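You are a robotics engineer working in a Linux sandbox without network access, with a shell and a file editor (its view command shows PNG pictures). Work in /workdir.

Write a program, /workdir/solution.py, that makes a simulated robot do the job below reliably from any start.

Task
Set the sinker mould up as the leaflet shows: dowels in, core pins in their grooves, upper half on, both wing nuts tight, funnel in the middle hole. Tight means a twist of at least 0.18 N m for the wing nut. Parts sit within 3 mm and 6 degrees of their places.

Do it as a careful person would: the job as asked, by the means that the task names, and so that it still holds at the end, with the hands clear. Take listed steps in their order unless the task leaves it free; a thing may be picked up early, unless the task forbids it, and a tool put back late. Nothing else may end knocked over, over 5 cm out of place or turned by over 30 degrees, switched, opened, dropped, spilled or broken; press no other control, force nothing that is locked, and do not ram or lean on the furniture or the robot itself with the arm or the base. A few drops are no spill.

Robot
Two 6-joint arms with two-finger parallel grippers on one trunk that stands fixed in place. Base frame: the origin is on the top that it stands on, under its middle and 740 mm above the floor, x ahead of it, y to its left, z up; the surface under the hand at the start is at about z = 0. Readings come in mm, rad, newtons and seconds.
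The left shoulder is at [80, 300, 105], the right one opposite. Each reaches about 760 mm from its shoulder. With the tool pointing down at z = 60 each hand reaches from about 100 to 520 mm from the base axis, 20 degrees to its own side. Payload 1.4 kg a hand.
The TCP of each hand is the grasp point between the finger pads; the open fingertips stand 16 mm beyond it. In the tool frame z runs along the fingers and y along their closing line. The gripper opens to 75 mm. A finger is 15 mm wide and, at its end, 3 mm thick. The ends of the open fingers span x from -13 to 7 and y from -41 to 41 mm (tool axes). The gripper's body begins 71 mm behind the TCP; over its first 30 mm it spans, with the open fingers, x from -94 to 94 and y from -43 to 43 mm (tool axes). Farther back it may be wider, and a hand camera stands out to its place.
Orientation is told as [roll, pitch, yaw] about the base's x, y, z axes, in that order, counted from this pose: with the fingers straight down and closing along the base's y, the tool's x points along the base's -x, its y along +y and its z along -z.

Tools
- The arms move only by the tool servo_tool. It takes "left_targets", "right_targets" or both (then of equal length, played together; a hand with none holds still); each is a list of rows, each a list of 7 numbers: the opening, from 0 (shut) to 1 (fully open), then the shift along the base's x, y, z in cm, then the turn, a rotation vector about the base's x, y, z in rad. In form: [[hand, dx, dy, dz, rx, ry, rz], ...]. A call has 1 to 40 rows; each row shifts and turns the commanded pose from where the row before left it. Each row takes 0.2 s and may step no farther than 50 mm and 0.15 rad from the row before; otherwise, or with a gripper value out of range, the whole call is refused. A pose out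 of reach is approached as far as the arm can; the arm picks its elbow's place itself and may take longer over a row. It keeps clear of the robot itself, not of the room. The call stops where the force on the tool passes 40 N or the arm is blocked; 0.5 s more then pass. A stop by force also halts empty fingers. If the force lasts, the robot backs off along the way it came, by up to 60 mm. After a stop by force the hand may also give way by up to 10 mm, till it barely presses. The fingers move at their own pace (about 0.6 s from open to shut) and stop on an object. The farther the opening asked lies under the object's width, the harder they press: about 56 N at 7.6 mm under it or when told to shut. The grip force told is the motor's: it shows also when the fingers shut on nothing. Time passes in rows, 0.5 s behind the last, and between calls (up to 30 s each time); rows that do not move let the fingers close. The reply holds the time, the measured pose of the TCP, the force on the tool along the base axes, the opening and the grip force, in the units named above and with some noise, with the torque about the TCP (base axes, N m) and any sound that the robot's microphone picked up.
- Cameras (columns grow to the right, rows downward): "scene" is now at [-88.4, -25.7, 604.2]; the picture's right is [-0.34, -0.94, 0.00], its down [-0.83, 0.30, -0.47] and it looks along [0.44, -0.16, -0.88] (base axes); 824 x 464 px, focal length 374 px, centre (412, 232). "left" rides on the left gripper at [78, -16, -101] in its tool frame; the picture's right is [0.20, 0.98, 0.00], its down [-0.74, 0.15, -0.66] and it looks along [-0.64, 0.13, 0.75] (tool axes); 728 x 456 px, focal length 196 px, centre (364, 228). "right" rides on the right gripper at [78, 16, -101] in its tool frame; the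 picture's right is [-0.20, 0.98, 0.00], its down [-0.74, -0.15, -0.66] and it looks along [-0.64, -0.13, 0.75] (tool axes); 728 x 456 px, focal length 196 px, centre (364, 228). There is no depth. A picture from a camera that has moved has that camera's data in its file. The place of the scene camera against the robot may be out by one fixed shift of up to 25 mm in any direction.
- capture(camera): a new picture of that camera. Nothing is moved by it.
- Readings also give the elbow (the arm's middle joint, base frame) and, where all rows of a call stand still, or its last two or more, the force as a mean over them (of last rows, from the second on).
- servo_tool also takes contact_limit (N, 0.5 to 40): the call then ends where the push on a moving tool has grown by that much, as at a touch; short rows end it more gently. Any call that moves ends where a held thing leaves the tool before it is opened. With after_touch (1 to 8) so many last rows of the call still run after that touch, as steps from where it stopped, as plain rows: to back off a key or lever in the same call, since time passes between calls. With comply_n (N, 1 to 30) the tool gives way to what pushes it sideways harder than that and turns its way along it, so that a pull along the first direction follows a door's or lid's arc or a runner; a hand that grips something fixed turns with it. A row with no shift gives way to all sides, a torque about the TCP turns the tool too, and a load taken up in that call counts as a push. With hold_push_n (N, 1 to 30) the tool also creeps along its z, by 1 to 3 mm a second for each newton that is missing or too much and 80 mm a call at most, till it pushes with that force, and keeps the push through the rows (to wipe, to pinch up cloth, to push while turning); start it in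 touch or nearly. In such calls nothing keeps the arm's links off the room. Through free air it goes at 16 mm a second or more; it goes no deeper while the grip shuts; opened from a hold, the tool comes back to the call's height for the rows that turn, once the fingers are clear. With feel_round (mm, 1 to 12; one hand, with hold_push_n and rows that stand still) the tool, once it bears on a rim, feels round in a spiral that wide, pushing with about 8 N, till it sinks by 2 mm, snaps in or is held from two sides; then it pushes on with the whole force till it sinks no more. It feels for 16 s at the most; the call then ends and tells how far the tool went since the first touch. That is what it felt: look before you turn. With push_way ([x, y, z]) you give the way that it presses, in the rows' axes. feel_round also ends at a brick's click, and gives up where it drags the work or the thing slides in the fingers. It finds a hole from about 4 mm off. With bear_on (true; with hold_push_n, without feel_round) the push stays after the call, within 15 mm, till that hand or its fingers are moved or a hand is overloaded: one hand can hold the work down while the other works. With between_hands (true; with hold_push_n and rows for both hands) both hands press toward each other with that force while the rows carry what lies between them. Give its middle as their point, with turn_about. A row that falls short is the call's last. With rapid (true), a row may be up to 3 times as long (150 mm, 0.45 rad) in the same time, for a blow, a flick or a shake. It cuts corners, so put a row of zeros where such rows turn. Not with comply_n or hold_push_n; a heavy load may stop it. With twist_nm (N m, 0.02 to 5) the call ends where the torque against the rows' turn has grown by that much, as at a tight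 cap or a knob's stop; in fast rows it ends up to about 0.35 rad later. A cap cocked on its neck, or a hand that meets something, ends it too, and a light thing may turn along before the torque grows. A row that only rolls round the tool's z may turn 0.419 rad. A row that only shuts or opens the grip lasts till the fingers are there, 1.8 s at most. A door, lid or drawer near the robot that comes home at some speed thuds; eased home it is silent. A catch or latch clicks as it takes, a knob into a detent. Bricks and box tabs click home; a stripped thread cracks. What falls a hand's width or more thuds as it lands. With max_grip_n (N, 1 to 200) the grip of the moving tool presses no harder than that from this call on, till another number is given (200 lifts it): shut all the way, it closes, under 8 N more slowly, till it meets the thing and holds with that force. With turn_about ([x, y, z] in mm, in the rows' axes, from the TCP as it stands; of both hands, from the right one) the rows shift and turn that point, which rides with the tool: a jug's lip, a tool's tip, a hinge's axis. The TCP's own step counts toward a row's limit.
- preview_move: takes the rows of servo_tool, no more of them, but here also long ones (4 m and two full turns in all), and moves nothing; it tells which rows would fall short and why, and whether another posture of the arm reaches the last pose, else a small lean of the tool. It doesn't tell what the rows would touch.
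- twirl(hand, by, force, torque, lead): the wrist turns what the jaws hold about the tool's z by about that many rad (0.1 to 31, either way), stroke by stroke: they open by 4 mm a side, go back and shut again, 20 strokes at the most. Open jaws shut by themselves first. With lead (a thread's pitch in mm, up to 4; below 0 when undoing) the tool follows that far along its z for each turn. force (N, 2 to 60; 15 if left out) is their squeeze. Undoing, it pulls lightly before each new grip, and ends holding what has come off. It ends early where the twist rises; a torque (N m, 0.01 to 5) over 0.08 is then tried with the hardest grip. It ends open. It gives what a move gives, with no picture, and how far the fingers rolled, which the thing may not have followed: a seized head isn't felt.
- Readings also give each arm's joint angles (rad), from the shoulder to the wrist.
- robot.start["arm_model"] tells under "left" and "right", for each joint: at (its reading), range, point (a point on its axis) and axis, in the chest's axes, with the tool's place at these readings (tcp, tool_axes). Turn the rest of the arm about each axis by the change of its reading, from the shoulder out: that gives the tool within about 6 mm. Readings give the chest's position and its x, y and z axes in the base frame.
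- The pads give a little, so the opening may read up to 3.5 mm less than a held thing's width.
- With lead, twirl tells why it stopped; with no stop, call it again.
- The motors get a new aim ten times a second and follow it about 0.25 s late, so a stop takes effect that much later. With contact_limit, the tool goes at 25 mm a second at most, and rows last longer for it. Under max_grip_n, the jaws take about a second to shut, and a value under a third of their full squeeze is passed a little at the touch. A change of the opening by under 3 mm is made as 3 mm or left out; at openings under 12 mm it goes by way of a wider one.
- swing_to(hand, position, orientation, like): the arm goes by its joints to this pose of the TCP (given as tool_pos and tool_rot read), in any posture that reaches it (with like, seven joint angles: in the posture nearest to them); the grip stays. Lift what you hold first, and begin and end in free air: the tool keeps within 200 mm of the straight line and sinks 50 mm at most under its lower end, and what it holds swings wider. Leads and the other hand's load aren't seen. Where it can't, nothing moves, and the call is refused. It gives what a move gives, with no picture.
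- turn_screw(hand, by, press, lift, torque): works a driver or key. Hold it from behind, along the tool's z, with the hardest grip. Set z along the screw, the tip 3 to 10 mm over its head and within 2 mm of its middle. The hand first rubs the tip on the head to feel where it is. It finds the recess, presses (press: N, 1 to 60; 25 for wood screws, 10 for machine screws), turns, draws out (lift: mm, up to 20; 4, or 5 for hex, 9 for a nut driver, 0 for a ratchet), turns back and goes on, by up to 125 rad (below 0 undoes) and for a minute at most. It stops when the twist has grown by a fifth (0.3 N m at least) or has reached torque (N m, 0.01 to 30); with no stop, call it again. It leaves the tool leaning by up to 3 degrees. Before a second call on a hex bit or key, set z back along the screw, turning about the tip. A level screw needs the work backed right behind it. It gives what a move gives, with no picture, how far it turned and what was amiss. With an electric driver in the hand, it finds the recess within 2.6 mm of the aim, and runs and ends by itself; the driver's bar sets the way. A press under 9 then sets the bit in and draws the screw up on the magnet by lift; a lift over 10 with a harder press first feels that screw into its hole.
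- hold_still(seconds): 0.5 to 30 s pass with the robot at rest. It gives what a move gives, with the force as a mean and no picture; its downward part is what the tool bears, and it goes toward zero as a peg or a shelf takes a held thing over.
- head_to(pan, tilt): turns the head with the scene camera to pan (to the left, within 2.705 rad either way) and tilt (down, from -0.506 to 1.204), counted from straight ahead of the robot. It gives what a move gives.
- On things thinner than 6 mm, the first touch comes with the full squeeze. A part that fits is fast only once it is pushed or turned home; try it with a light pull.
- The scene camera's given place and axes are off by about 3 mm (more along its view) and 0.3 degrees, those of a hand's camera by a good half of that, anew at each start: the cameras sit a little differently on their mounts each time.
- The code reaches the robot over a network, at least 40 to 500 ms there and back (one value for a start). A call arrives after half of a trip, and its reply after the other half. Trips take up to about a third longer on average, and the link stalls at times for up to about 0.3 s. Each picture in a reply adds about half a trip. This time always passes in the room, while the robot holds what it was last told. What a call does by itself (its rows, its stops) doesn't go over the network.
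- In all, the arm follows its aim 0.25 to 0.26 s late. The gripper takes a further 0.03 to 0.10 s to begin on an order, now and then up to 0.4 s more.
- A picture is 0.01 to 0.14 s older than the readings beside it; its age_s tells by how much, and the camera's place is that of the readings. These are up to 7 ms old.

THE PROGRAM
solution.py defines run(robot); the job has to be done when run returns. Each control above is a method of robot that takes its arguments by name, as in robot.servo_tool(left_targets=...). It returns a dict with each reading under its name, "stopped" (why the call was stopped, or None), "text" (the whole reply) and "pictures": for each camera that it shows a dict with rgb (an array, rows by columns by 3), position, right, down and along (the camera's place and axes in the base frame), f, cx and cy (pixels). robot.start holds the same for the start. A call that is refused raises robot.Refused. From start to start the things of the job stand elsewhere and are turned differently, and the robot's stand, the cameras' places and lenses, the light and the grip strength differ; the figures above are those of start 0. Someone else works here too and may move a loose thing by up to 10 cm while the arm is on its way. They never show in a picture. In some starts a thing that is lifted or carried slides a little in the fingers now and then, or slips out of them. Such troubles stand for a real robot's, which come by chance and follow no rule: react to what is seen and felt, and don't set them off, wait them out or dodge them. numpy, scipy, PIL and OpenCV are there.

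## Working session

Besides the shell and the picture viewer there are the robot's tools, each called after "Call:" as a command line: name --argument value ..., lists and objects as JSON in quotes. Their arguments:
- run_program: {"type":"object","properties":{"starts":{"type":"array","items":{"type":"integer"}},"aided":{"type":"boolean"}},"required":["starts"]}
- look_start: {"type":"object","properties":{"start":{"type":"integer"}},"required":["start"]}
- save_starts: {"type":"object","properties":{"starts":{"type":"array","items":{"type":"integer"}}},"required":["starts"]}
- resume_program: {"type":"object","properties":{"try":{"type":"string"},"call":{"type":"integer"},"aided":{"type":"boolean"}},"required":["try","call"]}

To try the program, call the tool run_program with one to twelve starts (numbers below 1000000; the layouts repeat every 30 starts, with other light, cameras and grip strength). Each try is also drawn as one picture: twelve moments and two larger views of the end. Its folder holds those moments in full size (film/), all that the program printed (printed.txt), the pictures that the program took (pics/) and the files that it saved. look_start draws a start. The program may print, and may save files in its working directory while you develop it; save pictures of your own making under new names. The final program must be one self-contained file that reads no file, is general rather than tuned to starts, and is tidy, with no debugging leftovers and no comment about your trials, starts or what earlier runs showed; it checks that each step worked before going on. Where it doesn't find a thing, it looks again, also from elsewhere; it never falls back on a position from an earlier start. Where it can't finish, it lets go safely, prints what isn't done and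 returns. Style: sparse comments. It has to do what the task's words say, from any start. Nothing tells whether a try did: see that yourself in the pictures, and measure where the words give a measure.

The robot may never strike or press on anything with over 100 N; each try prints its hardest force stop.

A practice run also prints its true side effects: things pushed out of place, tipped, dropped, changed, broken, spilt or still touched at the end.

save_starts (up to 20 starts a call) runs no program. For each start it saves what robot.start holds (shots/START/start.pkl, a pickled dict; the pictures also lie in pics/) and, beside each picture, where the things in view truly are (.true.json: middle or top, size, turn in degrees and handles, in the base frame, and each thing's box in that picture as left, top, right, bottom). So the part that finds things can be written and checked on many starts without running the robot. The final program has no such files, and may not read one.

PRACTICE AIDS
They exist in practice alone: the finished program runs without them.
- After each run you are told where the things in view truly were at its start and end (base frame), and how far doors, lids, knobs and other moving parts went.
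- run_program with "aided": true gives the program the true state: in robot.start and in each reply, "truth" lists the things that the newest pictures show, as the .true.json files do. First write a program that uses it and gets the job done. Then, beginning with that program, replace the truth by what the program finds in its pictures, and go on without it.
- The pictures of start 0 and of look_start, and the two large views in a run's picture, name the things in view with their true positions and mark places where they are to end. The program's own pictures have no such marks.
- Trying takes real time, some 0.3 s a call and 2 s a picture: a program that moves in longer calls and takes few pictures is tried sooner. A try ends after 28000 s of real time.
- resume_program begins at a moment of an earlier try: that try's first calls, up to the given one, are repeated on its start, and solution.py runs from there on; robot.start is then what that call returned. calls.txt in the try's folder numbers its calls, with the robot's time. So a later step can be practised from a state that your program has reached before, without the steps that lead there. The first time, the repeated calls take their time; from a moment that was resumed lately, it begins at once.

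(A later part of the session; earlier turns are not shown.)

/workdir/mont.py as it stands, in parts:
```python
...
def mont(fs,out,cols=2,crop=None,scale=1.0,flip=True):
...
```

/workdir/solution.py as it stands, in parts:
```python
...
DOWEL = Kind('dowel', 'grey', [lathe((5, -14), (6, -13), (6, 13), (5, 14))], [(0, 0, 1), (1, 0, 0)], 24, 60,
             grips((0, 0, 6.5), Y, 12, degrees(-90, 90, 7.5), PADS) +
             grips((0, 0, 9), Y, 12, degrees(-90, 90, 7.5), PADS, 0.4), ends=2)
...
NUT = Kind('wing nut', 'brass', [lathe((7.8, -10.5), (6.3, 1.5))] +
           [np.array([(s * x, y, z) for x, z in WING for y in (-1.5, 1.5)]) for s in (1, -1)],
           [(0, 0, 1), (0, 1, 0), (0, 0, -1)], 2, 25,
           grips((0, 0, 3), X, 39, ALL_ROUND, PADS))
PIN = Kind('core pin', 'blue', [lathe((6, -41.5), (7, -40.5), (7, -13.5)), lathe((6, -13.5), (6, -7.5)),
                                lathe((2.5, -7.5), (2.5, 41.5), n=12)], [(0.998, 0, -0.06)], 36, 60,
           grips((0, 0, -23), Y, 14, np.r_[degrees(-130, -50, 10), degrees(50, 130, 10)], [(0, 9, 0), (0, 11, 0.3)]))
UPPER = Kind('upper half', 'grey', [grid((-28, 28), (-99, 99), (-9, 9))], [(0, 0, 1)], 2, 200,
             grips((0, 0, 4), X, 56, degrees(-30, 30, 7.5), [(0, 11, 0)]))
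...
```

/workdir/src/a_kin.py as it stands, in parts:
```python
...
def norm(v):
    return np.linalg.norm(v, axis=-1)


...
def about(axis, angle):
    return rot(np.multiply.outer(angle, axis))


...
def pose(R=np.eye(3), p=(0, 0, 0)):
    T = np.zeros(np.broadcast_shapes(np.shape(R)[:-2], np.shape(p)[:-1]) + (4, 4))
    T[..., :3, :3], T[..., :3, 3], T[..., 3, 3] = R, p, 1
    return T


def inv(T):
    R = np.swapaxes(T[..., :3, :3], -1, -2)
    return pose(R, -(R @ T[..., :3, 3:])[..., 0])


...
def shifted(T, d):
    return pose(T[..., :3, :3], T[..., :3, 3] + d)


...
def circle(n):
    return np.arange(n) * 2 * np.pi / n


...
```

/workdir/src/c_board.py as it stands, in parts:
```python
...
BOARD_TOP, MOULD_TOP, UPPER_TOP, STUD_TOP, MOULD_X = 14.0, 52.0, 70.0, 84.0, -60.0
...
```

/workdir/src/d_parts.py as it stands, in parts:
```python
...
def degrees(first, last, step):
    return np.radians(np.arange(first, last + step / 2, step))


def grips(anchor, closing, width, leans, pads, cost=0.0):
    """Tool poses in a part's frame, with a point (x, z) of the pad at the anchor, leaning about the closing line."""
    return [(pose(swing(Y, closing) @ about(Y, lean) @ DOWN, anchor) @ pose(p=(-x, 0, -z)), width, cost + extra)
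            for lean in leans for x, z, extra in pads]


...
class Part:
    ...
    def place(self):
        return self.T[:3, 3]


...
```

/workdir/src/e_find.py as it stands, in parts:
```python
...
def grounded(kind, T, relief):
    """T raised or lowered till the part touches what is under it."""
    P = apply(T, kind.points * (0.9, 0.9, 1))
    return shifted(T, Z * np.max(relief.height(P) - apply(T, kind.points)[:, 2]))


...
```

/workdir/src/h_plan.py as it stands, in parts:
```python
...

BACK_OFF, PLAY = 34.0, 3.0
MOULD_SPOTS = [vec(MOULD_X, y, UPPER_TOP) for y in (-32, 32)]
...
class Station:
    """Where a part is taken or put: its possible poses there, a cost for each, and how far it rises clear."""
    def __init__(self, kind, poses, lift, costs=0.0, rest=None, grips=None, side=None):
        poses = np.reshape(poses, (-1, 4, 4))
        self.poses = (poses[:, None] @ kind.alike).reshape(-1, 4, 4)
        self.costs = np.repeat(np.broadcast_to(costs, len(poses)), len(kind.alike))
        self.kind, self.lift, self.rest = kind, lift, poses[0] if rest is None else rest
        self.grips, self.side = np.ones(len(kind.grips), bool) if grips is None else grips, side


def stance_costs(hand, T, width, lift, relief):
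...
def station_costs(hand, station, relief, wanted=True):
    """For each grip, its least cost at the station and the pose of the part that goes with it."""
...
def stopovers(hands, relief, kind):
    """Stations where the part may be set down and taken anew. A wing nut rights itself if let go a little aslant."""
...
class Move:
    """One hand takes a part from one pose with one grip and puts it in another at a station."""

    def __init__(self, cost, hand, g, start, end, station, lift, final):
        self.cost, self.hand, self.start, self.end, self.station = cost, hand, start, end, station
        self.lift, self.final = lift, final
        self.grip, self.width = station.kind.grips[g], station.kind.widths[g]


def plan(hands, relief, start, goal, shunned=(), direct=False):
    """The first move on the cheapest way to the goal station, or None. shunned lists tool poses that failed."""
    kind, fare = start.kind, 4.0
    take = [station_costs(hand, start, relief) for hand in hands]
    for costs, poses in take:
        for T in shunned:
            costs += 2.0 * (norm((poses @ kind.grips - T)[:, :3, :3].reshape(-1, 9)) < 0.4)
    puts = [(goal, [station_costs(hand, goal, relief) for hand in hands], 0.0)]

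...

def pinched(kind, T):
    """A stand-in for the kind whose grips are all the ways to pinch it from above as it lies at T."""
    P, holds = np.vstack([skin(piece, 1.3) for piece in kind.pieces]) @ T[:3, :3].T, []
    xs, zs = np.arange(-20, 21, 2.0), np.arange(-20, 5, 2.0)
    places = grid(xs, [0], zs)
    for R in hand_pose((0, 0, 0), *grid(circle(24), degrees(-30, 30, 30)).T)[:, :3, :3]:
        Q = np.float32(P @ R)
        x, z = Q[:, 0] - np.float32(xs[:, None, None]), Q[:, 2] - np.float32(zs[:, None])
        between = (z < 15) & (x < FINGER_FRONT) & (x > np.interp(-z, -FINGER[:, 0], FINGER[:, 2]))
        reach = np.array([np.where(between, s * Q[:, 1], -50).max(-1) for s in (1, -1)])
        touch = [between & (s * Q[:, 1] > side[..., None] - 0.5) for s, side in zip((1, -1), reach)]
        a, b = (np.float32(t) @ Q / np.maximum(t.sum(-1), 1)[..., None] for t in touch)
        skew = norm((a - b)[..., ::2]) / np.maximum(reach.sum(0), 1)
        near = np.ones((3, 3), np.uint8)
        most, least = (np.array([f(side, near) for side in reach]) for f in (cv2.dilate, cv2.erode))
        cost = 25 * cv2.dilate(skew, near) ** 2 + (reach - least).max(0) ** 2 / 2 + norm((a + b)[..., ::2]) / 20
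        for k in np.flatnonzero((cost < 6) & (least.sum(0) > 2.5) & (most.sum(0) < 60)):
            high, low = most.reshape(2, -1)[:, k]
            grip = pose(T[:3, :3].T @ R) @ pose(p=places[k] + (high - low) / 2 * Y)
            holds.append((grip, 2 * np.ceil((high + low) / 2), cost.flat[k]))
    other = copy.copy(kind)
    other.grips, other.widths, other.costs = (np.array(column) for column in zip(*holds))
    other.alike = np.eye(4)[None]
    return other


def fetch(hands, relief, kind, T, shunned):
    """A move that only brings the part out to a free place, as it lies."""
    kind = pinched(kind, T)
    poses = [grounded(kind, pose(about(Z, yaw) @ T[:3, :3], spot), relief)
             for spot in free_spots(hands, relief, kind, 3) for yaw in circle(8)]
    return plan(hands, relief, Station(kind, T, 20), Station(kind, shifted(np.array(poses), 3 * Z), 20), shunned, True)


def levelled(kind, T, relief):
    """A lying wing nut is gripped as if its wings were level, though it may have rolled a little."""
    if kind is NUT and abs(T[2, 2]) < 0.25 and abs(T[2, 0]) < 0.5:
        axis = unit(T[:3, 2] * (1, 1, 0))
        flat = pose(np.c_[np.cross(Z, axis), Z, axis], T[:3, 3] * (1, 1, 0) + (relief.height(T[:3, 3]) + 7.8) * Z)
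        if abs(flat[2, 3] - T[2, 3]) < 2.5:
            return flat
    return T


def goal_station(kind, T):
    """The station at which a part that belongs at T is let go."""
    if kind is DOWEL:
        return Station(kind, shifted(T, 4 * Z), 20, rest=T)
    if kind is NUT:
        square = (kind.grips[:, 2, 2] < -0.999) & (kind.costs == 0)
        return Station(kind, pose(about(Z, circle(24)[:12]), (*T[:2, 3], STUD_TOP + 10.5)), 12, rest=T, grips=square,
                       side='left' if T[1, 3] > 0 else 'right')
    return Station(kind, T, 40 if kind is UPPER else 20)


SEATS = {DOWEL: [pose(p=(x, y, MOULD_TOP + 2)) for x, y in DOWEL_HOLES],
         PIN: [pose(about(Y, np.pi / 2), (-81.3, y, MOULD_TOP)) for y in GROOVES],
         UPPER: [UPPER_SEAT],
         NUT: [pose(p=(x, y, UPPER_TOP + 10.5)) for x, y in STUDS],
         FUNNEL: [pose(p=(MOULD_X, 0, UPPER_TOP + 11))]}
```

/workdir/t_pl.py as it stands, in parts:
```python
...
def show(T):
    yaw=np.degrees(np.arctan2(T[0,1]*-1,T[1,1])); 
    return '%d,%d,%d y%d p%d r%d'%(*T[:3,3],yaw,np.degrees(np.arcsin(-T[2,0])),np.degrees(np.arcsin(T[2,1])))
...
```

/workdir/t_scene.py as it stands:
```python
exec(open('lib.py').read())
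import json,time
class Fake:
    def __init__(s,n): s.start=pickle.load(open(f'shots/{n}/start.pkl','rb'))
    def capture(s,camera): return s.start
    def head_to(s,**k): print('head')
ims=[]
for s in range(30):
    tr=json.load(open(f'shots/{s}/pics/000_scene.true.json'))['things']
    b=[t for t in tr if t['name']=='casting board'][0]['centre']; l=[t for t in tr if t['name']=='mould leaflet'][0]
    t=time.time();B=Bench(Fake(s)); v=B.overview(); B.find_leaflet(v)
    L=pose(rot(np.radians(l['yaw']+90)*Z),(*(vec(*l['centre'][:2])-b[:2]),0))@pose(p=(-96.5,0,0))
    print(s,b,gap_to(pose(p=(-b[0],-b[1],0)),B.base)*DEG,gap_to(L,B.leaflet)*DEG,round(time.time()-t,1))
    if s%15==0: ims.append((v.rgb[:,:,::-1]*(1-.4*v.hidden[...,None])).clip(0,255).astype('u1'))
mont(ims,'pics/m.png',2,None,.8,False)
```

```bash
cd /workdir && cat src/i_eyes.py src/j_skill.py dev_common.py dev_exp7.py dev_exp9.py lib.py
```

```text
# ---------------------------------------------------------------- finding the parts and keeping track of them

FIRST_LOOKS = [(-40, -130, 0.6), (-130, -230, 0), (30, -260, 0), (110, -110, 0.6), (-40, 130, -0.6), (90, 130, 0)]
MORE_LOOKS = [(x, y, turn) for x in (-170, -50, 70, 150) for y in (-340, -230, -120, 0, 120, 230, 340) for turn in (-0.8, 0.8)]


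class Lost(Trouble):
    pass


class Eyes:
    def __init__(self, bench):
        self.bench = bench

    def glance(self, point, distance, heading=None, earlier=()):
        """A picture of the point by whichever hand is better placed, or None."""
        bench = self.bench
        for hand in sorted(bench.hands, key=lambda hand: norm(hand.foot() - point) - 80 * (not hand.parked)):
            T = bench.viewpoint(hand, point, distance, heading, earlier)
            if T is not None:
                try:
                    bench.travel(hand, T)
                except NoWay:
                    continue
                if hand.opening < 1:
                    hand.grip(75)
                return bench.look(hand)
        return None

    def candidates(self, kind, views):
        """Poses of parts of this kind that are not yet known, best first."""
        solids, relief, found = self.bench.backdrop(), self.bench.relief(), []
        cells = grid(np.arange(-270, 330, 3), np.arange(-450, 450, 3), [0])
        for spot in hot_spots([masked(view, kind, solids) for view in views], kind, relief, cells, len(SEATS[kind]) + 4):
            centre = spot + (relief.height(spot) + 12) * Z
            near = sorted((view for view in views if view.shows(centre)),
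                          key=lambda view: norm(view.T[:3, 3] - centre) / view.f)[:3]
            if near and centre[2] < 110:
                found.append(locate([masked(view, kind, solids, centre) for view in near], kind, spot, relief))
        found = sorted((row for row in found if row[0] > 0.3), key=lambda row: -row[0])
        return [T for k, (_, T) in enumerate(found) if all(norm(T[:3, 3] - S[:3, 3]) > 11 for _, S in found[:k])]

    def clear_views(self, part, views):
        solids = self.bench.backdrop([part])
        return [masked(view, part.kind, solids, part.place) for view in views]

    def examine(self, part, expected=None):
        """Look at a part closely from two sides and place it anew. False if it isn't there."""
        bench, kind, part.views, score = self.bench, part.kind, [], 0
        for _ in range(3):
            view = self.glance(part.place, 45, None, part.views)
            if view is None or not view.shows(part.place):
                continue
            part.views.append(view)
            views = self.clear_views(part, part.views)
            score, T = locate(views, kind, part.place, bench.relief([part]))
            if expected is not None:
                S = fit(views, kind, expected, NEAR)
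                if agreement(views, kind, S) > score - 0.08:
                    score, T = agreement(views, kind, S), S
            note('examine', part, score, T)
            if score > 0.4:
                part.T = T
            if len(views) > 1 and not 0.3 < score < 0.7:
                break
        return len(part.views) > 1 and score > kind.sure

    def refresh(self, part, view):
        """Refine a part's pose with one more picture; it must still be where it was."""
        views = self.clear_views(part, part.views[-2:] + [view])
        T = fit(views, part.kind, part.T, (2, 2, 0.5, 0.02, 0.02, 0.1))
        note('refresh', part, agreement(views[-1:], part.kind, T), T)
        if agreement(views[-1:], part.kind, T) < 0.3 or norm(T[:3, 3] - part.place) > 4:
            raise Lost('the %s is not where it was' % part.kind.name)
        part.T = T

    def adopt(self, kind, views):
        """Add what the views show of the missing parts of a kind, where a close look bears it out."""
        bench = self.bench
        for T in self.candidates(kind, views)[:len(SEATS[kind]) + 2]:
            if len(bench.every(kind)) < len(SEATS[kind]):
                bench.parts.append(Part(kind, T))
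                if not self.examine(bench.parts[-1]):
                    bench.parts.pop()
        return len(bench.every(kind)) == len(SEATS[kind])

    def search(self, kind, near=vec(0, -200, 0)):
        """Look round, first near the given place, till all parts of the kind are known."""
        looks = sorted(MORE_LOOKS, key=lambda look: norm(vec(*look[:2]) - near[:2]))
        looks = [(*near[:2], -0.8), (*near[:2], 0.8)] + looks[::2] + looks[1::2]
        for k in range(0, len(looks), 3):
            views = [self.glance(vec(x, y, 0), 125, heading) for x, y, heading in looks[k:k + 3]]
            if self.adopt(kind, [view for view in views if view is not None] + [self.bench.overview()]):
                return True
        return False

    def survey(self):
        bench = self.bench
        bench.find_leaflet(bench.overview())
        for hand in bench.hands:
            hand.find_mount([(bench.robot.capture(camera=hand.side)['pictures'][hand.side], hand.gap) for _ in range(2)])
        bench.parts = [Part(UPPER, UPPER_REST)] + [Part(PIN, pose(about(Y, np.pi / 2), (x, y, 28))) for x, y in PIN_RESTS]
        views = [self.glance(vec(x, y, 0), 125, heading) for x, y, heading in FIRST_LOOKS]
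        views = [view for view in views if view is not None] + [bench.overview()]
        for kind in (FUNNEL, NUT, DOWEL):
            if not self.adopt(kind, views):
                self.search(kind)


# ---------------------------------------------------------------- handling one part

def squared(kind, held, width):
    """The pose in the hand that a part takes once the flat pads have closed on it."""
    grips = inv(kind.grips[kind.widths == width][:, None]) @ inv(kind.alike)
    lines = np.unique(grips[..., 1, :].reshape(-1, 4).round(3), axis=0)
    line = lines[(lines[:, :3] @ held[1, :3]).argmax()]
    if kind.round and abs(line[2]) < 0.5:
        line = np.r_[unit(held[1, :3] * (1, 1, 0)), 0]
    turn = swing(held[:3, :3] @ line[:3], Y)
    return pose(turn @ held[:3, :3], vec(held[0, 3], line[3], held[2, 3]))


class Carry:
    """A part on its way in a hand."""

    def __init__(self, eyes, part, move):
        self.eyes, self.bench, self.part, self.move = eyes, eyes.bench, part, move
        self.hand, self.kind, self.held = move.hand, part.kind, None

    @property
    def T(self):
        return self.hand.T @ self.held

    def pieces(self):
        return [apply(self.held, piece) for piece in self.kind.pieces]

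    def look(self):
        return self.bench.look(self.hand, self.pieces(), True)

    def play(self, T):
        """The widest opening of the fingers that has room at this pose."""
        relief = self.bench.relief([self.part])
        for play in (9, 7, 5, 4):
            gap = min(self.move.width + 2 * play, 75)
            if relief.headroom(np.array([T, backed(T, 15)]), hand_cloud(gap), [4]).min() > 0.8:
                return gap
        return self.move.width + 2 * PLAY

    def take(self):
        bench, hand, part, move = self.bench, self.hand, self.part, self.move
        grip = inv(part.T) @ move.start @ move.grip
        hand.grip(self.play(part.T @ grip))
        bench.travel(hand, backed(part.T @ grip))
        self.eyes.refresh(part, bench.look(hand))
        T = part.T @ grip
        hand.straight(backed(T, 22))
        hand.glide(T, T[:3, 2], 15, 1.5, 1)
        room = bench.relief([part]).headroom(hand.T[None], hand_cloud(hand.gap), [0])[0, 0]
        if room < 6 and self.kind in (NUT, DOWEL) and abs(part.T[2, 2]) < 0.7:
            hand.sink(room + 1.5)
        state('at grip %.1f %.1f' % (room, bench.relief([part]).headroom(hand.T[None], hand_cloud(hand.gap), [0])[0, 0]), hand, T)
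        bench.look(hand)
        hand.grip(0, self.kind.force)
        state('shut', hand, T)
        if abs(hand.gap + 1.5 - move.width) > 3:
            raise Trouble('the fingers closed to %.0f mm on the %s' % (hand.gap, self.kind.name))
        self.held = squared(self.kind, inv(hand.T) @ part.T, move.width)
        self.look()
        part.T = None
        hand.straight(shifted(hand.T, move.lift * Z))
        self.look()
        note('lifted', part, 0, self.T, self.held[:3, 3])

    def bring(self, T):
        """Carry the part to T."""
        self.bench.travel(self.hand, T @ inv(self.held), load=[surface(piece) for piece in self.pieces()])
        self.look()
        note('brought', self.part, 0, self.T)

    def aligned(self, end):
        """Of the poses that look the same as this one, the one that keeps the hand nearest to the planned pose."""
        options = end @ self.kind.alike
        return options[norm((options @ inv(self.held) - end @ self.move.grip)[:, :3, :3].reshape(-1, 9)).argmin()]

    def insert(self, end, entry, across=0.8):
        """Lower the part to its end pose; entry is how far above that it meets the rim."""
        hand = self.hand
        for attempt in range(4):
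            hand.glide(shifted(end, (entry + 2) * Z) @ inv(self.held), -Z, 9, across)
            state('hover', hand, end @ inv(self.held))
            self.look()
            note('hover', self.part, 0, self.T)
            hand.sink(self.T[2, 3] - end[2, 3])
            state('sunk', hand, end @ inv(self.held))
            if self.T[2, 3] - end[2, 3] > entry - 3.5:
                hand.send([np.zeros(6)] * 4, hold_push_n=10, feel_round=4, push_way=[0, 0, -1])
                state('felt', hand, end @ inv(self.held))
            if self.T[2, 3] - end[2, 3] < entry - 3.5:
                return
            hand.straight(shifted(hand.T, 10 * Z))
            self.look()
        raise Trouble('the %s does not go in' % self.kind.name)

    def lay(self, end):
        self.hand.glide(shifted(end, 5 * Z) @ inv(self.held), -Z, 9)
        self.hand.sink(self.T[2, 3] - end[2, 3] + 1)
        state('laid', self.hand, end @ inv(self.held))
        self.look()
        note('laid', self.part, 0, self.T)

    def release(self, rest):
        hand = self.hand
        hand.grip(self.play(hand.T))
        self.part.T, self.part.views, self.held = rest, [], None
        hand.straight(backed(hand.T))

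    def put(self):
        move, kind = self.move, self.kind
        end = self.aligned(move.end)
        entry = ENTRY[kind] if move.final else 0
        self.bring(shifted(end, (entry + 16) * Z))
        if entry:
            self.insert(end, entry)
        else:
            self.lay(end)
        if kind is NUT and move.final:
            self.screw()
        self.release(move.station.rest)


ENTRY = {DOWEL: 8, PIN: 0, UPPER: 32, NUT: 0, FUNNEL: 8}


import pickle, time
np.set_printoptions(precision=2, suppress=True, linewidth=170)
DEG = vec(1, 1, 1, 57.3, 57.3, 57.3)
LOG = []
NAMES = {'funnel': 'pouring funnel', 'wing nut': 'wing nut', 'dowel': 'steel dowel', 'core pin': 'core pin', 'upper half': 'upper mould half'}
class Spy:
    def __init__(self, robot):
        self.r, self.start, self.Refused, self.truth, self.n = robot, robot.start, robot.Refused, robot.start.get('truth', []), 0
        b = [t for t in self.truth if t['name'] == 'casting board']
        self.b = vec(*b[0]['centre'][:2], 0) if b else np.zeros(3)
    def __getattr__(self, name):
        def call(**kw):
            self.n += 1
            r = getattr(self.r, name)(**kw)
            if name == 'capture': self.truth = r.get('truth', [])
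            else:
                if r.get('stopped') or 'sound' in r['text'].lower() or 'heard' in r['text'].lower(): print('   #%d' % self.n, name, 'STOP', r.get('stopped'), [l for l in r['text'].split('\n') if 'sound' in l.lower() or 'heard' in l.lower()])
            return r
        return call
    def true(self, kind, p):
        c = [t for t in self.truth if t['name'] == NAMES[kind.name]]
        if not c: return None
        t = min(c, key=lambda t: norm(vec(*t['centre']) - self.b - p))
        return vec(*t['centre']) - self.b, t['tilt'], t['yaw']
SPY = None
def spy(robot):
    global SPY
    SPY = Spy(robot)
    return SPY
def keep(view, tag='', **kw):
    ok, jpg = cv2.imencode('.png', view.picture['rgb'])
    LOG.append(dict(pic=dict(view.picture, rgb=None), png=jpg, T=view.T, tool=view.tool, gap=getattr(view, 'gap', 0), tag=tag, n=SPY.n,
                    truth=[dict(t, centre=vec(*t['centre']) - SPY.b) for t in SPY.truth],
                    gains=view.rgb.sum((0, 1)) / view.picture['rgb'].sum((0, 1)), hidden=np.packbits(view.hidden > 0), **kw))
_look, _over = Bench.look, Bench.overview
def look(self, hand, *a, **k):
    v = _look(self, hand, *a, **k); keep(v, hand.side, parts=[(p.kind.name, p.T) for p in self.parts], fit=v.fit); return v
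def over(self):
    v = _over(self); keep(v, 'scene', base=self.base, leaflet=self.leaflet); return v
Bench.look, Bench.overview = look, over
def tilt(T): return np.degrees(np.arccos(np.clip(T[2, 2], -1, 1)))
def note(what, part, score=0, T=None, *more):
    T = part.T if T is None else T
    t = SPY.true(part.kind, T[:3, 3])
    print('#%d' % SPY.n, what, part.kind.name, '%.2f' % score, T[:3, 3].round(1), 't%.0f' % tilt(T), '' if t is None else '| err %s t%s' % ((T[:3, 3] - t[0]).round(1), t[1]), *more)
def save():
    pickle.dump(LOG, open('log.pkl', 'wb'))
def state(tag, h, T=None):
    print('#%d' % SPY.n, tag, h.side[0], h.T[:3, 3].round(1) if T is None else (gap_to(T, h.T) * DEG).round(1), 'F', h.force.round(1), 'M', h.torque, 'gap', h.gap)
def show(T):
    return '%d,%d,%d y%d p%d r%d' % (*T[:3, 3], np.degrees(np.arctan2(-T[0, 1], T[1, 1])), np.degrees(np.arcsin(-T[2, 0])), np.degrees(np.arcsin(T[2, 1])))
def run(robot):
    robot = spy(robot)
    try:
        B = Bench(robot); E = Eyes(B); E.survey()
        for kind in (DOWEL, PIN, UPPER):
            for part, seat in zip(sorted(B.every(kind), key=lambda p: abs(p.T[2, 2])), SEATS[kind]):
                goal = goal_station(kind, seat)
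                for k in range(4):
                    m = plan(B.hands, B.relief([part]), Station(kind, part.T, 20), goal)
                    print('PLAN', kind.name, '%.1f' % m.cost, m.hand.side, m.width, show(m.start @ m.grip), '->', show(m.end @ m.grip), m.final)
                    c = Carry(E, part, m); c.take(); c.put()
                    E.examine(part, part.T)
                    if m.final: break
                part.done = True
    finally:
        save()
def run(robot):
    robot = spy(robot)
    try:
        B = Bench(robot); E = Eyes(B); E.survey()
        part = B.every(UPPER)[0]
        m = plan(B.hands, B.relief([part]), Station(UPPER, part.T, 20), goal_station(UPPER, UPPER_SEAT))
        c = Carry(E, part, m); c.take(); c.put(); E.examine(part, part.T); part.done = True
        seat = SEATS[NUT][0]; goal = goal_station(NUT, seat)
        part = max(B.every(NUT), key=lambda p: p.T[2, 3])
        E.examine(part)
        for k in range(5):
            m = plan(B.hands, B.relief([part]), Station(NUT, part.T, 20), goal)
            print('PLAN', '%.1f' % m.cost, m.hand.side, m.width, show(m.start @ m.grip), '->', show(m.end @ m.grip), m.final)
            c = Carry(E, part, m); c.take()
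            if m.final: break
            c.put(); E.examine(part)
        h = m.hand
        yaw = degrees(-270, 270, 5); b = np.arctan2(*(seat[:3, 3] - h.foot())[1::-1])
        ok = (h.margin(hand_pose(seat[:3, 3] + 12 * Z, yaw)) > 0.05) & (abs(yaw - b) < np.pi)
        mid = yaw[ok].mean()
        def nut_at(z, a):
            S = hand_pose((0, 0, 0), a) @ c.held
            S = pose(swing(S[:3, 2], Z) @ S[:3, :3], (*seat[:2, 3], z))
            return S @ inv(c.held)
        top = STUD_TOP + 10.5
        c.bring(nut_at(top + 16, mid + np.pi / 2) @ c.held)
        h.glide(nut_at(top + 2, mid + np.pi / 2), -Z, 9, 0.7); c.look(); note('hover', part, 0, c.T)
        for k in range(4):
            h.sink(3); state('sunk', h, nut_at(top, mid + np.pi / 2))
        c.look(); note('sunk', part, 0, c.T)
        def yaw_now(): return mid + wrap(np.arctan2(-h.T[0, 1], h.T[1, 1]) - mid)
        def regrip(a1):
            z = c.T[2, 3]
            h.grip(55)
            h.through([nut_at(z, a) for a in np.linspace(yaw_now(), a1, 25)[1:]]); h.straight(nut_at(z, a1)); h.grip(0, 200)
        for n in range(9):
            z = c.T[2, 3]
            h.through([nut_at(z - 0.5 * k / 26, a) for k, a in enumerate(np.linspace(yaw_now(), mid - np.pi / 2, 27)[1:])], rest=2)
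            regrip(yaw_now() + np.pi)
        z = c.T[2, 3]
        for n in range(6):
            out = []
            for a in np.linspace(mid + np.pi / 2, mid - np.pi / 2, 13)[1:]:
                h.through([nut_at(c.T[2, 3], a)], rest=2); out.append(h.torque[2])
                if h.reply['stopped'] or h.torque[2] > 1.6: break
            print(n, np.array(out), 'z', c.T[2, 3].round(1), h.gap, np.degrees(yaw_now() - mid).round())
            if len(out) < 12: break
            regrip(yaw_now() + np.pi)
        c.look(); note('end', part, 0, c.T); print(h.reply['text'][-300:])
        h.grip(55); state('open', h, nut_at(top, mid - np.pi / 2)); h.straight(backed(h.T))
        import os; print(os.getcwd(), os.path.exists('/workdir/NOTES.md'))
    finally:
        save()
import glob,pickle
for f in sorted(glob.glob('/workdir/src/[a-y]_*.py')): exec(compile(open(f).read(),f,'exec'))
np.set_printoptions(precision=2,suppress=True,linewidth=170)
DEG=vec(1,1,1,57.3,57.3,57.3)
from mont import mont
def views(run,tag=None):
    out=[]
    for e in pickle.load(open(f'/workdir/runs/{run}/log.pkl','rb')):
        if tag is not None and not e['tag'].startswith(tag): continue
        v=View(e["pic"],e["T"]);v.rgb*=np.float32(e.get("gains",1));v.e=e;v.tool=e['tool'];v.gap=e['gap']
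        if e['tool'] is not None: v.hide_hand(e['tool'],e['gap'])
        out.append(v)
    return out
def ortho(v,T,half,res=.1,grid=5,gamma=.8):
    a,b=np.meshgrid(np.arange(-half[0],half[0],res),np.arange(half[1],-half[1],-res))
    im=sample(v.e['pic']['rgb'].astype('f4'),v.project(apply(T,np.stack([a,b,a*0],-1))))
    im=(255*np.clip(im[:,:,::-1]/255,0,1)**gamma).astype(np.uint8).copy()
    for t in np.arange(-200,200,grid):
        for u in np.arange(-200,200,grid): cv2.circle(im,(int((t+half[0])/res),int((half[1]-u)/res)),1 if t and u else 2,(0,255,0),-1)
    return im
def zoom(v,P,r=40,k=5,marks=(),gamma=.8):
    c=np.round(v.project(vec(*P))).astype(int)
    M=np.array([[k,0,(r-c[0])*k+(k-1)/2],[0,k,(r-c[1])*k+(k-1)/2]],float)
    im=cv2.warpAffine((255*(v.e['pic']['rgb'][:,:,::-1]/255.)**gamma).astype(np.uint8),M,(2*r*k,2*r*k),flags=cv2.INTER_CUBIC)
    for i,m in enumerate(marks):
        for u in v.project(m): cv2.circle(im,tuple(np.clip(np.round((M@[*u,1])*16),-1e6,1e6).astype(int)),14,[(0,255,0),(255,0,255),(255,255,0)][i%3],-1,cv2.LINE_AA,4)
    return im[::-1,::-1].copy() if v.tool is not None else im
def load(run):
    V=[]
    for e in pickle.load(open(f'/workdir/runs/{run}/log.pkl','rb')):
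        if 'png' in e: e['pic']['rgb']=cv2.imdecode(e['png'],1)
        v=View(e['pic'],e['T']);v.rgb*=np.float32(e['gains']);v.e=e;v.tool=e['tool'];v.gap=e['gap']
        v.hidden=np.unpackbits(e['hidden']).reshape(v.hidden.shape);V.append(v)
    return V
def crop(v,P,mm=32,size=150,image=None,marks=()):
    c=v.project(vec(*P)); d=apply(inv(v.T),vec(*P))[2]; k=size/(2*mm*v.f/d)
    M=np.array([[k,0,size/2-c[0]*k],[0,k,size/2-c[1]*k]])
    im=cv2.warpAffine(np.clip(v.rgb[:,:,::-1]*1.2 if image is None else image,0,255).astype('u1'),M,(size,size),flags=cv2.INTER_CUBIC)
    if im.ndim==2: im=cv2.cvtColor(im,cv2.COLOR_GRAY2BGR)
    for i,m in enumerate(marks):
        for u in v.project(m): cv2.circle(im,tuple(np.clip(np.round((M@[*u,1])*16),-1e6,1e6).astype(int)),8,[(0,255,0),(255,0,255),(255,255,0)][i%3],-1,cv2.LINE_AA,4)
    return im[::-1,::-1].copy() if v.tool is not None else im
```

View /workdir/start0/pics/000_scene.png

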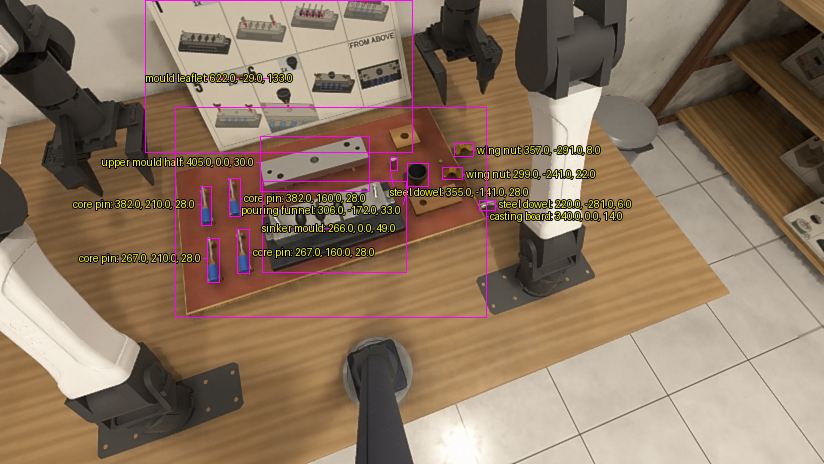

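```bash
cd /workdir && cat t_pl.py t_d.py; ls runs | tail -30; time python3 t_pl.py 2>&1 | tail -50
```

```text
exec(open('t_d.py').read().split("if __name__")[0])
def show(T):
    yaw=np.degrees(np.arctan2(T[0,1]*-1,T[1,1])); 
    return '%d,%d,%d y%d p%d r%d'%(*T[:3,3],yaw,np.degrees(np.arcsin(-T[2,0])),np.degrees(np.arcsin(T[2,1])))
ims=[]
for s in map(int,sys.argv[1:]):
    V=load(f'010_start{s}'); B=bench(s,V); B.base[:2,3]=V[0].e['base'][:2,3]; solids=B.backdrop(); rel=B.relief()
    for t in [t for t in V[0].e['truth'] if t['name']==NAMES[NUT] or t['name']==NAMES[FUNNEL]]:
        kind=NUT if t['name']==NAMES[NUT] else FUNNEL
        c=t['centre']; near=sorted([v for v in V[1:] if v.shows(c)],key=lambda v:norm(v.T[:3,3]-c))[:4]
        sc,T=locate([masked(v,kind,solids,c) for v in near],kind,c,rel)
        if sc>.6: B.parts.append(Part(kind,T)); B.parts[-1].views=near
    B.parts=[p for p in B.parts if p.kind is not PIN]; B.parts[0].T=UPPER_SEAT
    print('== start',s)
    for p in B.every(NUT):
        rel=B.relief([p]); t0=time.time()
        m=plan(B.hands,rel,Station(NUT,levelled(NUT,p.T,rel),20),goal_station(NUT,SEATS[NUT][0]))
        print(p.place.round(),np.degrees(np.arcsin(p.T[2,:3])).round(),m and ('%.1f'%m.cost,m.hand.side[0],show(m.start@m.grip),show(m.end@m.grip)),'t%.0f'%(time.time()-t0))
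        if m is None or m.cost>20:
            t0=time.time(); m=fetch(B.hands,rel,NUT,p.T,())
            print('   fetch',m and ('%.1f'%m.cost,m.width,m.hand.side[0],show(m.start@m.grip),show(m.end@m.grip)),'t%.0f'%(time.time()-t0))
            if m:
                C=hand_cloud(m.width+6); C=apply(m.start@m.grip,C[C[:,2]>3])
                for v in p.views[:2]: ims.append(crop(v,p.place,35,260,marks=[C]))
mont(ims,'pics/m.png',4,None,1,False)
exec(open('t_scene.py').read().split('ims=[]')[0])
import sys
NAMES={FUNNEL:'pouring funnel',NUT:'wing nut',DOWEL:'steel dowel'}
def bench(s,V):
    B=Bench(Fake(s)); B.leaflet=V[0].e['leaflet']
    B.parts=[Part(UPPER,UPPER_REST)]+[Part(PIN,pose(about(Y,np.pi/2),(x,y,28))) for x,y in PIN_RESTS]
    return B
if __name__=='__main__':
  ims=[]
  for s in map(int,sys.argv[1:]):
    V=load(f'010_start{s}'); B=bench(s,V); S=[v for v in V if v.e['tag'] in('survey','scene')]
    for kind,n in ((FUNNEL,1),(NUT,2),(DOWEL,2)):
        t0=time.time(); F=B.detect(S,kind); tr=[t for t in V[0].e['truth'] if t['name']==NAMES[kind]]
        out=[]
        for k,(sc,T,near) in enumerate(F):
            t=min(tr,key=lambda t:norm(t['centre']-T[:3,3])); d=norm(t['centre']-T[:3,3])
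            out.append('%.2f(%.1f,%d/%d)'%(sc,d,np.degrees(np.arccos(T[2,2])),t['tilt']) if d<15 else '%.2f@%d,%d'%(sc,*T[:2,3]))
            if k<n: B.parts.append(Part(kind,T)); ims.append(crop(near[0],T[:3,3],marks=[outline(near[0],coloured(kind,T)).point]))
        print(s,kind.name,' '.join(out),'t%.1f'%(time.time()-t0))
  mont(ims,'pics/m.png',10,None,1,False)
006_start0
006_start2
007_start0
008_start0
009_start2
010_start0
010_start12
010_start13
010_start15
010_start17
010_start19
010_start21
010_start22
010_start25
010_start28
010_start3
010_start9
011_start0
011_start31
012_start0
012_start3
013_start0
014_start0
015_start0
016_start0
017_start0
018_start0
019_start0
019_start23
019_start8
Traceback (most recent call last):
  File "/workdir/t_pl.py", line 25, in <module>
    mont(ims,'pics/m.png',4,None,1,False)
    ~~~~^^^^^^^^^^^^^^^^^^^^^^^^^^^^^^^^^
  File "/workdir/mont.py", line 11, in mont
    h=max(i.shape[0] for i in ims); w=max(i.shape[1] for i in ims)
ValueError: max() iterable argument is empty
real	0m0.363s
user	0m0.537s
sys	0m0.024s
```

```bash
cd /workdir && time python3 t_pl.py 0 3 9 13 15 17 19 21 22 25 2>&1 | tail -50; cat t_scene.py | head -30
```

```text
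== start 0
[  17. -291.    8.] [ 4. 86. -0.] None t0
   fetch ('4.7', np.float32(14.0), 'r', '21,-286,25 y89 p0 r0', '74,-236,42 y89 p0 r0') t1
[ -41. -241.   22.] [-1. 89. -0.] ('12.3', 'r', '-48,-237,30 y-25 p37 r0', '70,-247,35 y-89 p-42 r0') t0
== start 3
[-168. -154.    9.] [21. 67.  8.] None t0
   fetch ('4.6', np.float32(14.0), 'r', '-171,-149,28 y0 p0 r0', '-206,-99,32 y44 p0 r0') t2
[-157. -268.   10.] [-30.  53.  19.] None t0
   fetch ('5.7', np.float32(12.0), 'r', '-143,-262,29 y60 p0 r0', '-186,-93,33 y60 p0 r0') t1
== start 9
[  76. -262.   22.] [-17.  73.  -1.] ('12.0', 'r', '76,-256,31 y93 p-22 r0', '40,-107,35 y90 p47 r0') t0
[ 158. -169.   10.] [24. 59. 19.] None t0
   fetch ('7.3', np.float32(28.0), 'r', '157,-174,29 y119 p0 r0', '29,-245,47 y119 p0 r0') t1
== start 13
[ 103. -272.   10.] [28. 55. 20.] None t0
   fetch ('5.6', np.float32(16.0), 'r', '102,-279,29 y-59 p0 r0', '76,-235,47 y75 p0 r0') t1
[  20. -281.    9.] [-21.  66.  10.] None t0
   fetch ('5.2', np.float32(14.0), 'r', '20,-290,29 y59 p0 r0', '-209,40,32 y59 p0 r0') t1
== start 15
[146.  -4.  22.] [20. 70. -0.] ('12.7', 'r', '139,-11,29 y48 p45 r0', '109,-335,24 y90 p-24 r0') t0
[ 165. -208.   10.] [  0.  -0. -90.] None t0
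   fetch ('5.8', np.float32(16.0), 'r', '163,-206,30 y119 p0 r0', '-198,-38,33 y29 p0 r0') t1
== start 17
[ 122. -134.   22.] [ 0. 90.  0.] ('18.0', 'r', '124,-133,31 y13 p15 r0', '-58,-29,87 y60 p15 r0') t1
[-153. -279.    8.] [-2. 88.  0.] None t0
   fetch ('5.0', np.float32(18.0), 'r', '-156,-278,27 y75 p0 r0', '-203,-98,30 y75 p0 r0') t2
== start 19
[  64. -281.    8.] [-23.  65.   8.] None t0
   fetch ('5.0', np.float32(14.0), 'r', '63,-289,28 y44 p0 r0', '-200,32,32 y44 p0 r0') t2
[ 135. -233.   22.] [ 1. 89. -0.] ('12.3', 'r', '130,-240,30 y61 p37 r0', '50,-247,35 y-89 p-42 r0') t0
== start 21
[172.  21.   8.] [13. 77. -1.] None t0
   fetch ('6.9', np.float32(20.0), 'r', '163,24,25 y0 p29 r0', '51,-243,42 y44 p29 r0') t2
[ -42. -311.    8.] [ 0. 90.  0.] ('12.0', 'r', '-43,-317,17 y-105 p-30 r0', '-86,-344,20 y30 p49 r0') t0
== start 22
[ -99. -280.   11.] [-0. -0. 90.] ('12.3', 'r', '-99,-284,24 y72 p30 r0', '-212,-33,24 y60 p29 r0') t0
[  -9. -162.   22.] [ 0. 90. -0.] ('12.4', 'r', '-4,-165,30 y-36 p-14 r0', '56,-245,35 y60 p55 r0') t0
== start 25
[136. -50.  22.] [-1. 89.  0.] ('13.2', 'r', '132,-57,30 y66 p37 r0', '60,-247,35 y-89 p-42 r0') t0
[   2. -273.   11.] [-30.  53.  20.] None t0
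   fetch ('5.7', np.float32(14.0), 'r', '5,-257,30 y105 p0 r0', '-191,-113,33 y-30 p0 r0') t1
exec(open('lib.py').read())
import json,time
class Fake:
    def __init__(s,n): s.start=pickle.load(open(f'shots/{n}/start.pkl','rb'))
    def capture(s,camera): return s.start
    def head_to(s,**k): print('head')
ims=[]
for s in range(30):
    tr=json.load(open(f'shots/{s}/pics/000_scene.true.json'))['things']
    b=[t for t in tr if t['name']=='casting board'][0]['centre']; l=[t for t in tr if t['name']=='mould leaflet'][0]
    t=time.time();B=Bench(Fake(s)); v=B.overview(); B.find_leaflet(v)
    L=pose(rot(np.radians(l['yaw']+90)*Z),(*(vec(*l['centre'][:2])-b[:2]),0))@pose(p=(-96.5,0,0))
    print(s,b,gap_to(pose(p=(-b[0],-b[1],0)),B.base)*DEG,gap_to(L,B.leaflet)*DEG,round(time.time()-t,1))
    if s%15==0: ims.append((v.rgb[:,:,::-1]*(1-.4*v.hidden[...,None])).clip(0,255).astype('u1'))
mont(ims,'pics/m.png',2,None,.8,False)
real	0m48.102s
user	0m48.722s
sys	0m0.628s
```

View /workdir/pics/m.png

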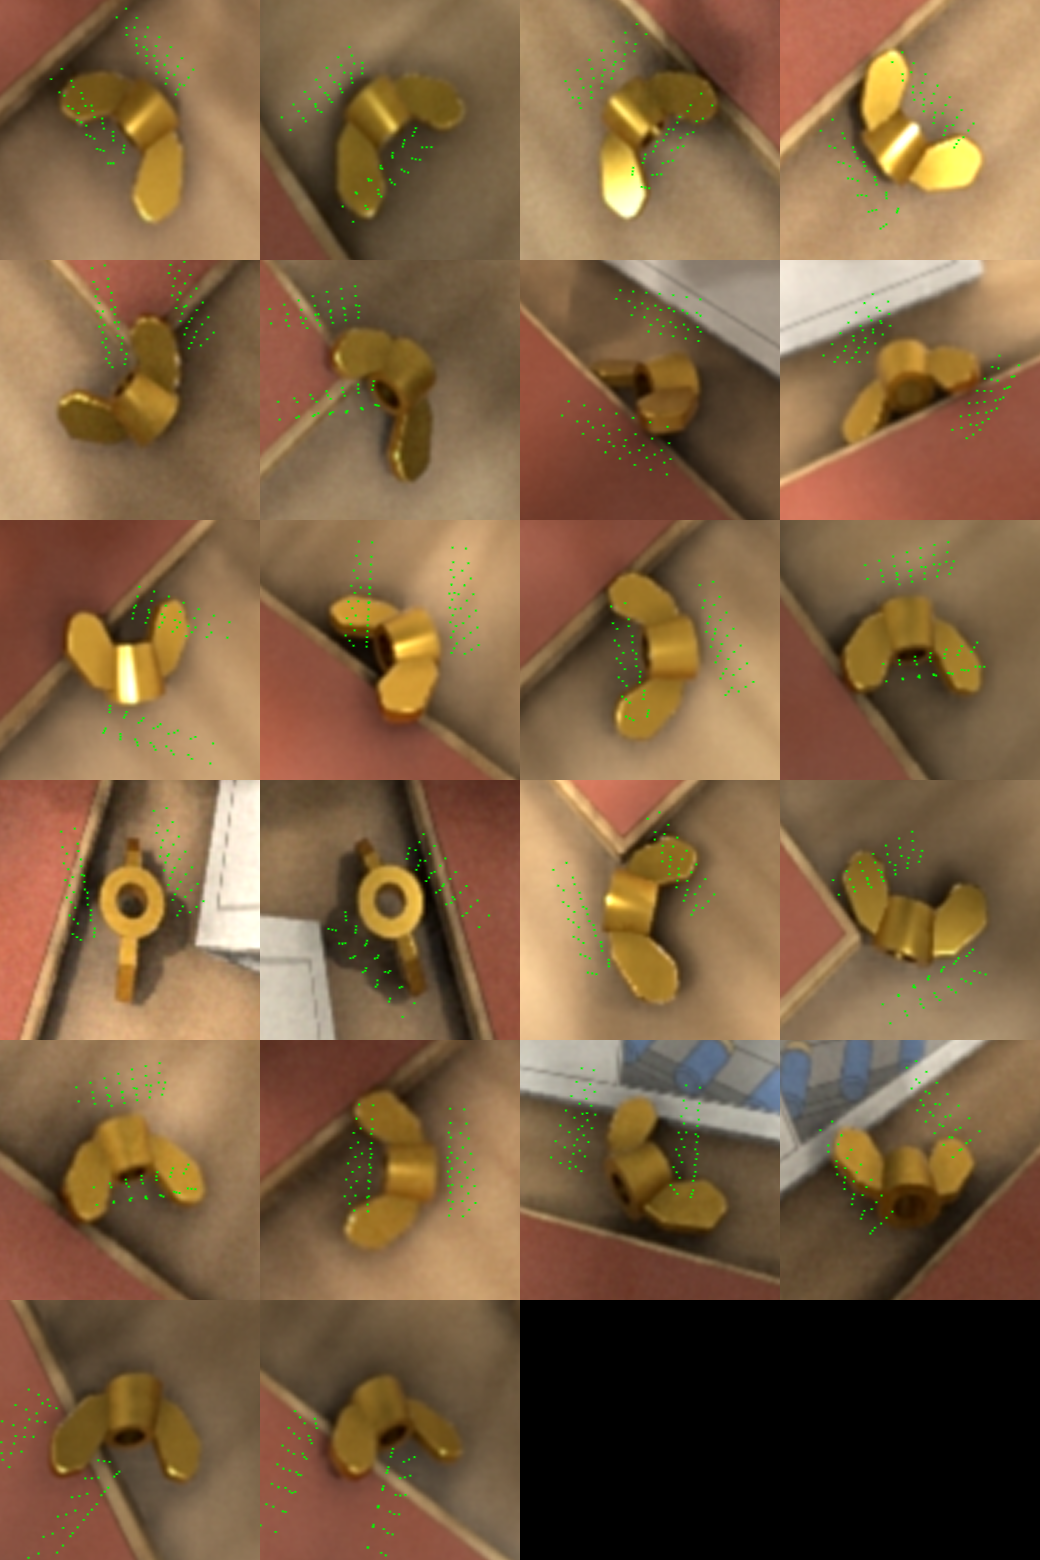

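```bash
cd /workdir && python3 - <<'EOF'
import re
p='src/h_plan.py'; s=open(p).read()
a=s.index('def plan(hands'); b=s.index('def pinched(')
s=s[:a]+'''def prospects(hands, relief, goal):
    """The stopovers, each with the cost of going on from there to the goal."""
    kind, nodes = goal.kind, stopovers(hands, relief, goal.kind)
    ahead = np.array([station_costs(hand, goal, relief)[0] for hand in hands])
    for depth in range(3):
        onward = np.array([np.min([station_costs(hand, regrip, relief, np.isfinite(a))[0] + a + kind.costs + FARE
                                   for hand, a in zip(hands, ahead)]) for _, regrip in nodes])
        for k in np.argsort(onward)[:30 * (depth < 2)]:
            ahead = np.minimum(ahead, [station_costs(hand, nodes[k][0], relief)[0] + onward[k] for hand in hands])
    return [(put, cost) for (put, _), cost in zip(nodes, onward) if np.isfinite(cost)]


def cheapest(hands, relief, start, ends, shunned):
    """The cheapest move to one of the (station, further cost) pairs, or None. shunned lists tool poses that failed."""
    kind, best = start.kind, None
    for hand in hands:
        taking, starts = station_costs(hand, start, relief)
        for T in shunned:
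            taking += 2.5 * (norm((starts @ kind.grips - T)[:, :3, :3].reshape(-1, 9)) < 0.4)
        for station, further in ends if np.isfinite(taking).any() else ():
            putting, poses = station_costs(hand, station, relief, np.isfinite(taking))
            costs = taking + putting + kind.costs + FARE + further + norm((poses - starts)[:, :3, 3]) / 300
            g = costs.argmin()
            if costs[g] < (best.cost if best else np.inf):
                best = Move(costs[g], hand, g, starts[g], poses[g], station, start.lift)
    return best


def plan(hands, relief, T, goal, shunned):
    """The first move on the cheapest way from pose T to the goal station, or None."""
    start = Station(goal.kind, levelled(goal.kind, T, relief), 40 if goal.kind is UPPER else 20)
    move = cheapest(hands, relief, start, [(goal, 0)], shunned)
    if move and move.cost < 2 * FARE + 1.5:
        return move
    stops = prospects(hands, relief, goal)
    move = cheapest(hands, relief, start, [(goal, 0)] + stops, shunned)
    if goal.kind is not UPPER and stops and (move is None or move.cost > 4 * FARE + 1):
        other = fetch(hands, relief, goal.kind, T, stops, shunned)
        if other and (move is None or other.cost + 1 < move.cost):
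            return other
    return move


'''+s[b:]
a=s.index('def fetch('); b=s.index('def levelled(')
s=s[:a]+'''def fetch(hands, relief, kind, T, stops, shunned):
    """A move that only brings the part out to a stopover, as it lies."""
    poses, costs = [], []
    for station, onward in stops:
        M = (station.rest @ kind.alike @ inv(T))[:, :3, :3]
        turns = about(Z, np.arctan2(M[:, 1, 0] - M[:, 0, 1], M[:, 0, 0] + M[:, 1, 1]))
        unlike = norm((M - turns).reshape(-1, 9))
        if station.rest[2, 3] < MOULD_TOP:
            S = pose(turns[unlike.argmin()] @ T[:3, :3], station.rest[:3, 3])
            poses.append(shifted(grounded(kind, S, relief), 3 * Z))
            costs.append(onward + 5 * unlike.min())
    other, best = pinched(kind, T), np.argsort(costs)[:16]
    end = Station(other, np.array(poses)[best], 20, np.array(costs)[best] - 5 * unlike.min() * 0)
    return cheapest(hands, relief, Station(other, T, 20), [(end, 0)], shunned)


'''.replace(" - 5 * unlike.min() * 0","")+s[b:]
s=s.replace('''    def __init__(self, cost, hand, g, start, end, station, lift, final):
        self.cost, self.hand, self.start, self.end, self.station = cost, hand, start, end, station
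        self.lift, self.final = lift, final
''','''    def __init__(self, cost, hand, g, start, end, station, lift):
        self.cost, self.hand, self.start, self.end, self.station, self.lift = cost, hand, start, end, station, lift
''')
s=s.replace("BACK_OFF, PLAY = 34.0, 3.0","BACK_OFF, PLAY, FARE = 34.0, 3.0, 4.0")
s=s.replace('''        self.grips, self.side = np.ones(len(kind.grips), bool) if grips is None else grips, side
''','''        self.grips, self.side = np.ones(len(kind.grips), bool) if grips is None else grips, side
        self.final = False
''')
a=s.index('def goal_station('); b=s.index('SEATS = ')
s=s[:a]+'''def goal_station(kind, T):
    """The station at which a part that belongs at T is let go."""
    if kind is DOWEL:
        station = Station(kind, shifted(T, 3 * Z), 20, rest=T)
    elif kind is NUT:
        square = (kind.grips[:, 2, 2] < -0.999) & (kind.costs == 0)
        station = Station(kind, pose(about(Z, circle(24)[:12]), (*T[:2, 3], STUD_TOP + 10.5)), 12, rest=T, grips=square,
                          side='left' if T[1, 3] > 0 else 'right')
    else:
        station = Station(kind, shifted(T, -2 * X * (kind is PIN)), 40 if kind is UPPER else 20, rest=T)
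    station.final = True
    return station


'''+s[b:]
open(p,'w').write(s)

p='t_pl.py'; s=open(p).read()
a=s.index("        m=plan(B.hands"); b=s.index("mont(ims")
s=s[:a]+'''        m=plan(B.hands,rel,p.T,goal_station(NUT,SEATS[NUT][0]),())
        print(p.place.round(),np.degrees(np.arcsin(p.T[2,:3])).round(),m and ('%.1f'%m.cost,int(m.width),m.hand.side[0],show(m.start@m.grip),show(m.end@m.grip)),'t%.0f'%(time.time()-t0))
'''
open(p,'w').write(s)
EOF
time python3 t_pl.py 0 3 9 13 15 17 19 21 22 25 2>&1 | tail -50
```

```text
== start 0
[  17. -291.    8.] [ 4. 86. -0.] ('17.8', 14, 'r', '21,-284,25 y-90 p0 r0', '63,-235,42 y2 p0 r0') t2
[ -41. -241.   22.] [-1. 89. -0.] ('12.7', 39, 'r', '-48,-237,30 y-25 p37 r0', '70,-247,35 y-89 p-42 r0') t2
== start 3
[-168. -154.    9.] [21. 67.  8.] ('19.5', 14, 'r', '-171,-149,28 y0 p0 r0', '-201,-93,32 y-22 p0 r0') t2
[-157. -268.   10.] [-30.  53.  19.] ('19.9', 12, 'r', '-143,-262,29 y60 p0 r0', '-190,-88,33 y85 p0 r0') t2
== start 9
[  76. -262.   22.] [-17.  73.  -1.] ('12.1', 39, 'r', '76,-256,31 y93 p-22 r0', '70,-247,35 y90 p47 r0') t2
[ 158. -169.   10.] [24. 59. 19.] ('22.1', 28, 'r', '157,-174,29 y119 p0 r0', '-213,26,33 y84 p0 r0') t2
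== start 13
[ 103. -272.   10.] [28. 55. 20.] ('19.2', 12, 'r', '94,-258,29 y-90 p0 r0', '80,-252,47 y96 p0 r0') t2
[  20. -281.    9.] [-21.  66.  10.] ('19.7', 16, 'r', '23,-288,29 y-90 p0 r0', '61,-231,46 y56 p0 r0') t3
== start 15
[146.  -4.  22.] [20. 70. -0.] ('13.3', 39, 'r', '140,-10,30 y48 p37 r0', '70,-125,37 y-89 p-32 r0') t2
[ 165. -208.   10.] [  0.  -0. -90.] ('25.5', 32, 'r', '160,-209,30 y15 p29 r0', '75,-238,47 y-22 p29 r0') t2
== start 17
[ 122. -134.   22.] [ 0. 90.  0.] ('18.7', 39, 'r', '124,-133,31 y13 p15 r0', '-58,-29,87 y60 p15 r0') t3
[-153. -279.    8.] [-2. 88.  0.] ('18.0', 18, 'r', '-156,-278,27 y75 p0 r0', '-200,-96,30 y10 p0 r0') t2
== start 19
[  64. -281.    8.] [-23.  65.   8.] ('20.3', 14, 'r', '64,-288,28 y44 p30 r0', '-32,-346,32 y20 p30 r0') t2
[ 135. -233.   22.] [ 1. 89. -0.] ('12.6', 39, 'r', '130,-240,30 y61 p37 r0', '50,-247,35 y-89 p-42 r0') t2
== start 21
[172.  21.   8.] [13. 77. -1.] ('20.8', 20, 'r', '163,24,25 y0 p29 r0', '57,-21,42 y-53 p29 r0') t3
[ -42. -311.    8.] [ 0. 90.  0.] ('12.1', 39, 'r', '-43,-317,17 y-105 p-30 r0', '-86,-344,20 y30 p49 r0') t3
== start 22
[ -99. -280.   11.] [-0. -0. 90.] ('12.8', 39, 'r', '-99,-284,24 y72 p30 r0', '50,-244,38 y90 p29 r0') t2
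[  -9. -162.   22.] [ 0. 90. -0.] ('12.8', 39, 'r', '-4,-165,30 y-36 p-14 r0', '56,-245,35 y60 p55 r0') t2
== start 25
[136. -50.  22.] [-1. 89.  0.] ('13.9', 39, 'r', '132,-57,30 y66 p37 r0', '60,-247,35 y-89 p-42 r0') t2
[   2. -273.   11.] [-30.  53.  20.] ('20.1', 14, 'r', '5,-257,30 y105 p0 r0', '-194,-115,33 y-40 p0 r0') t3
real	1m21.986s
user	1m21.715s
sys	0m0.710s
```

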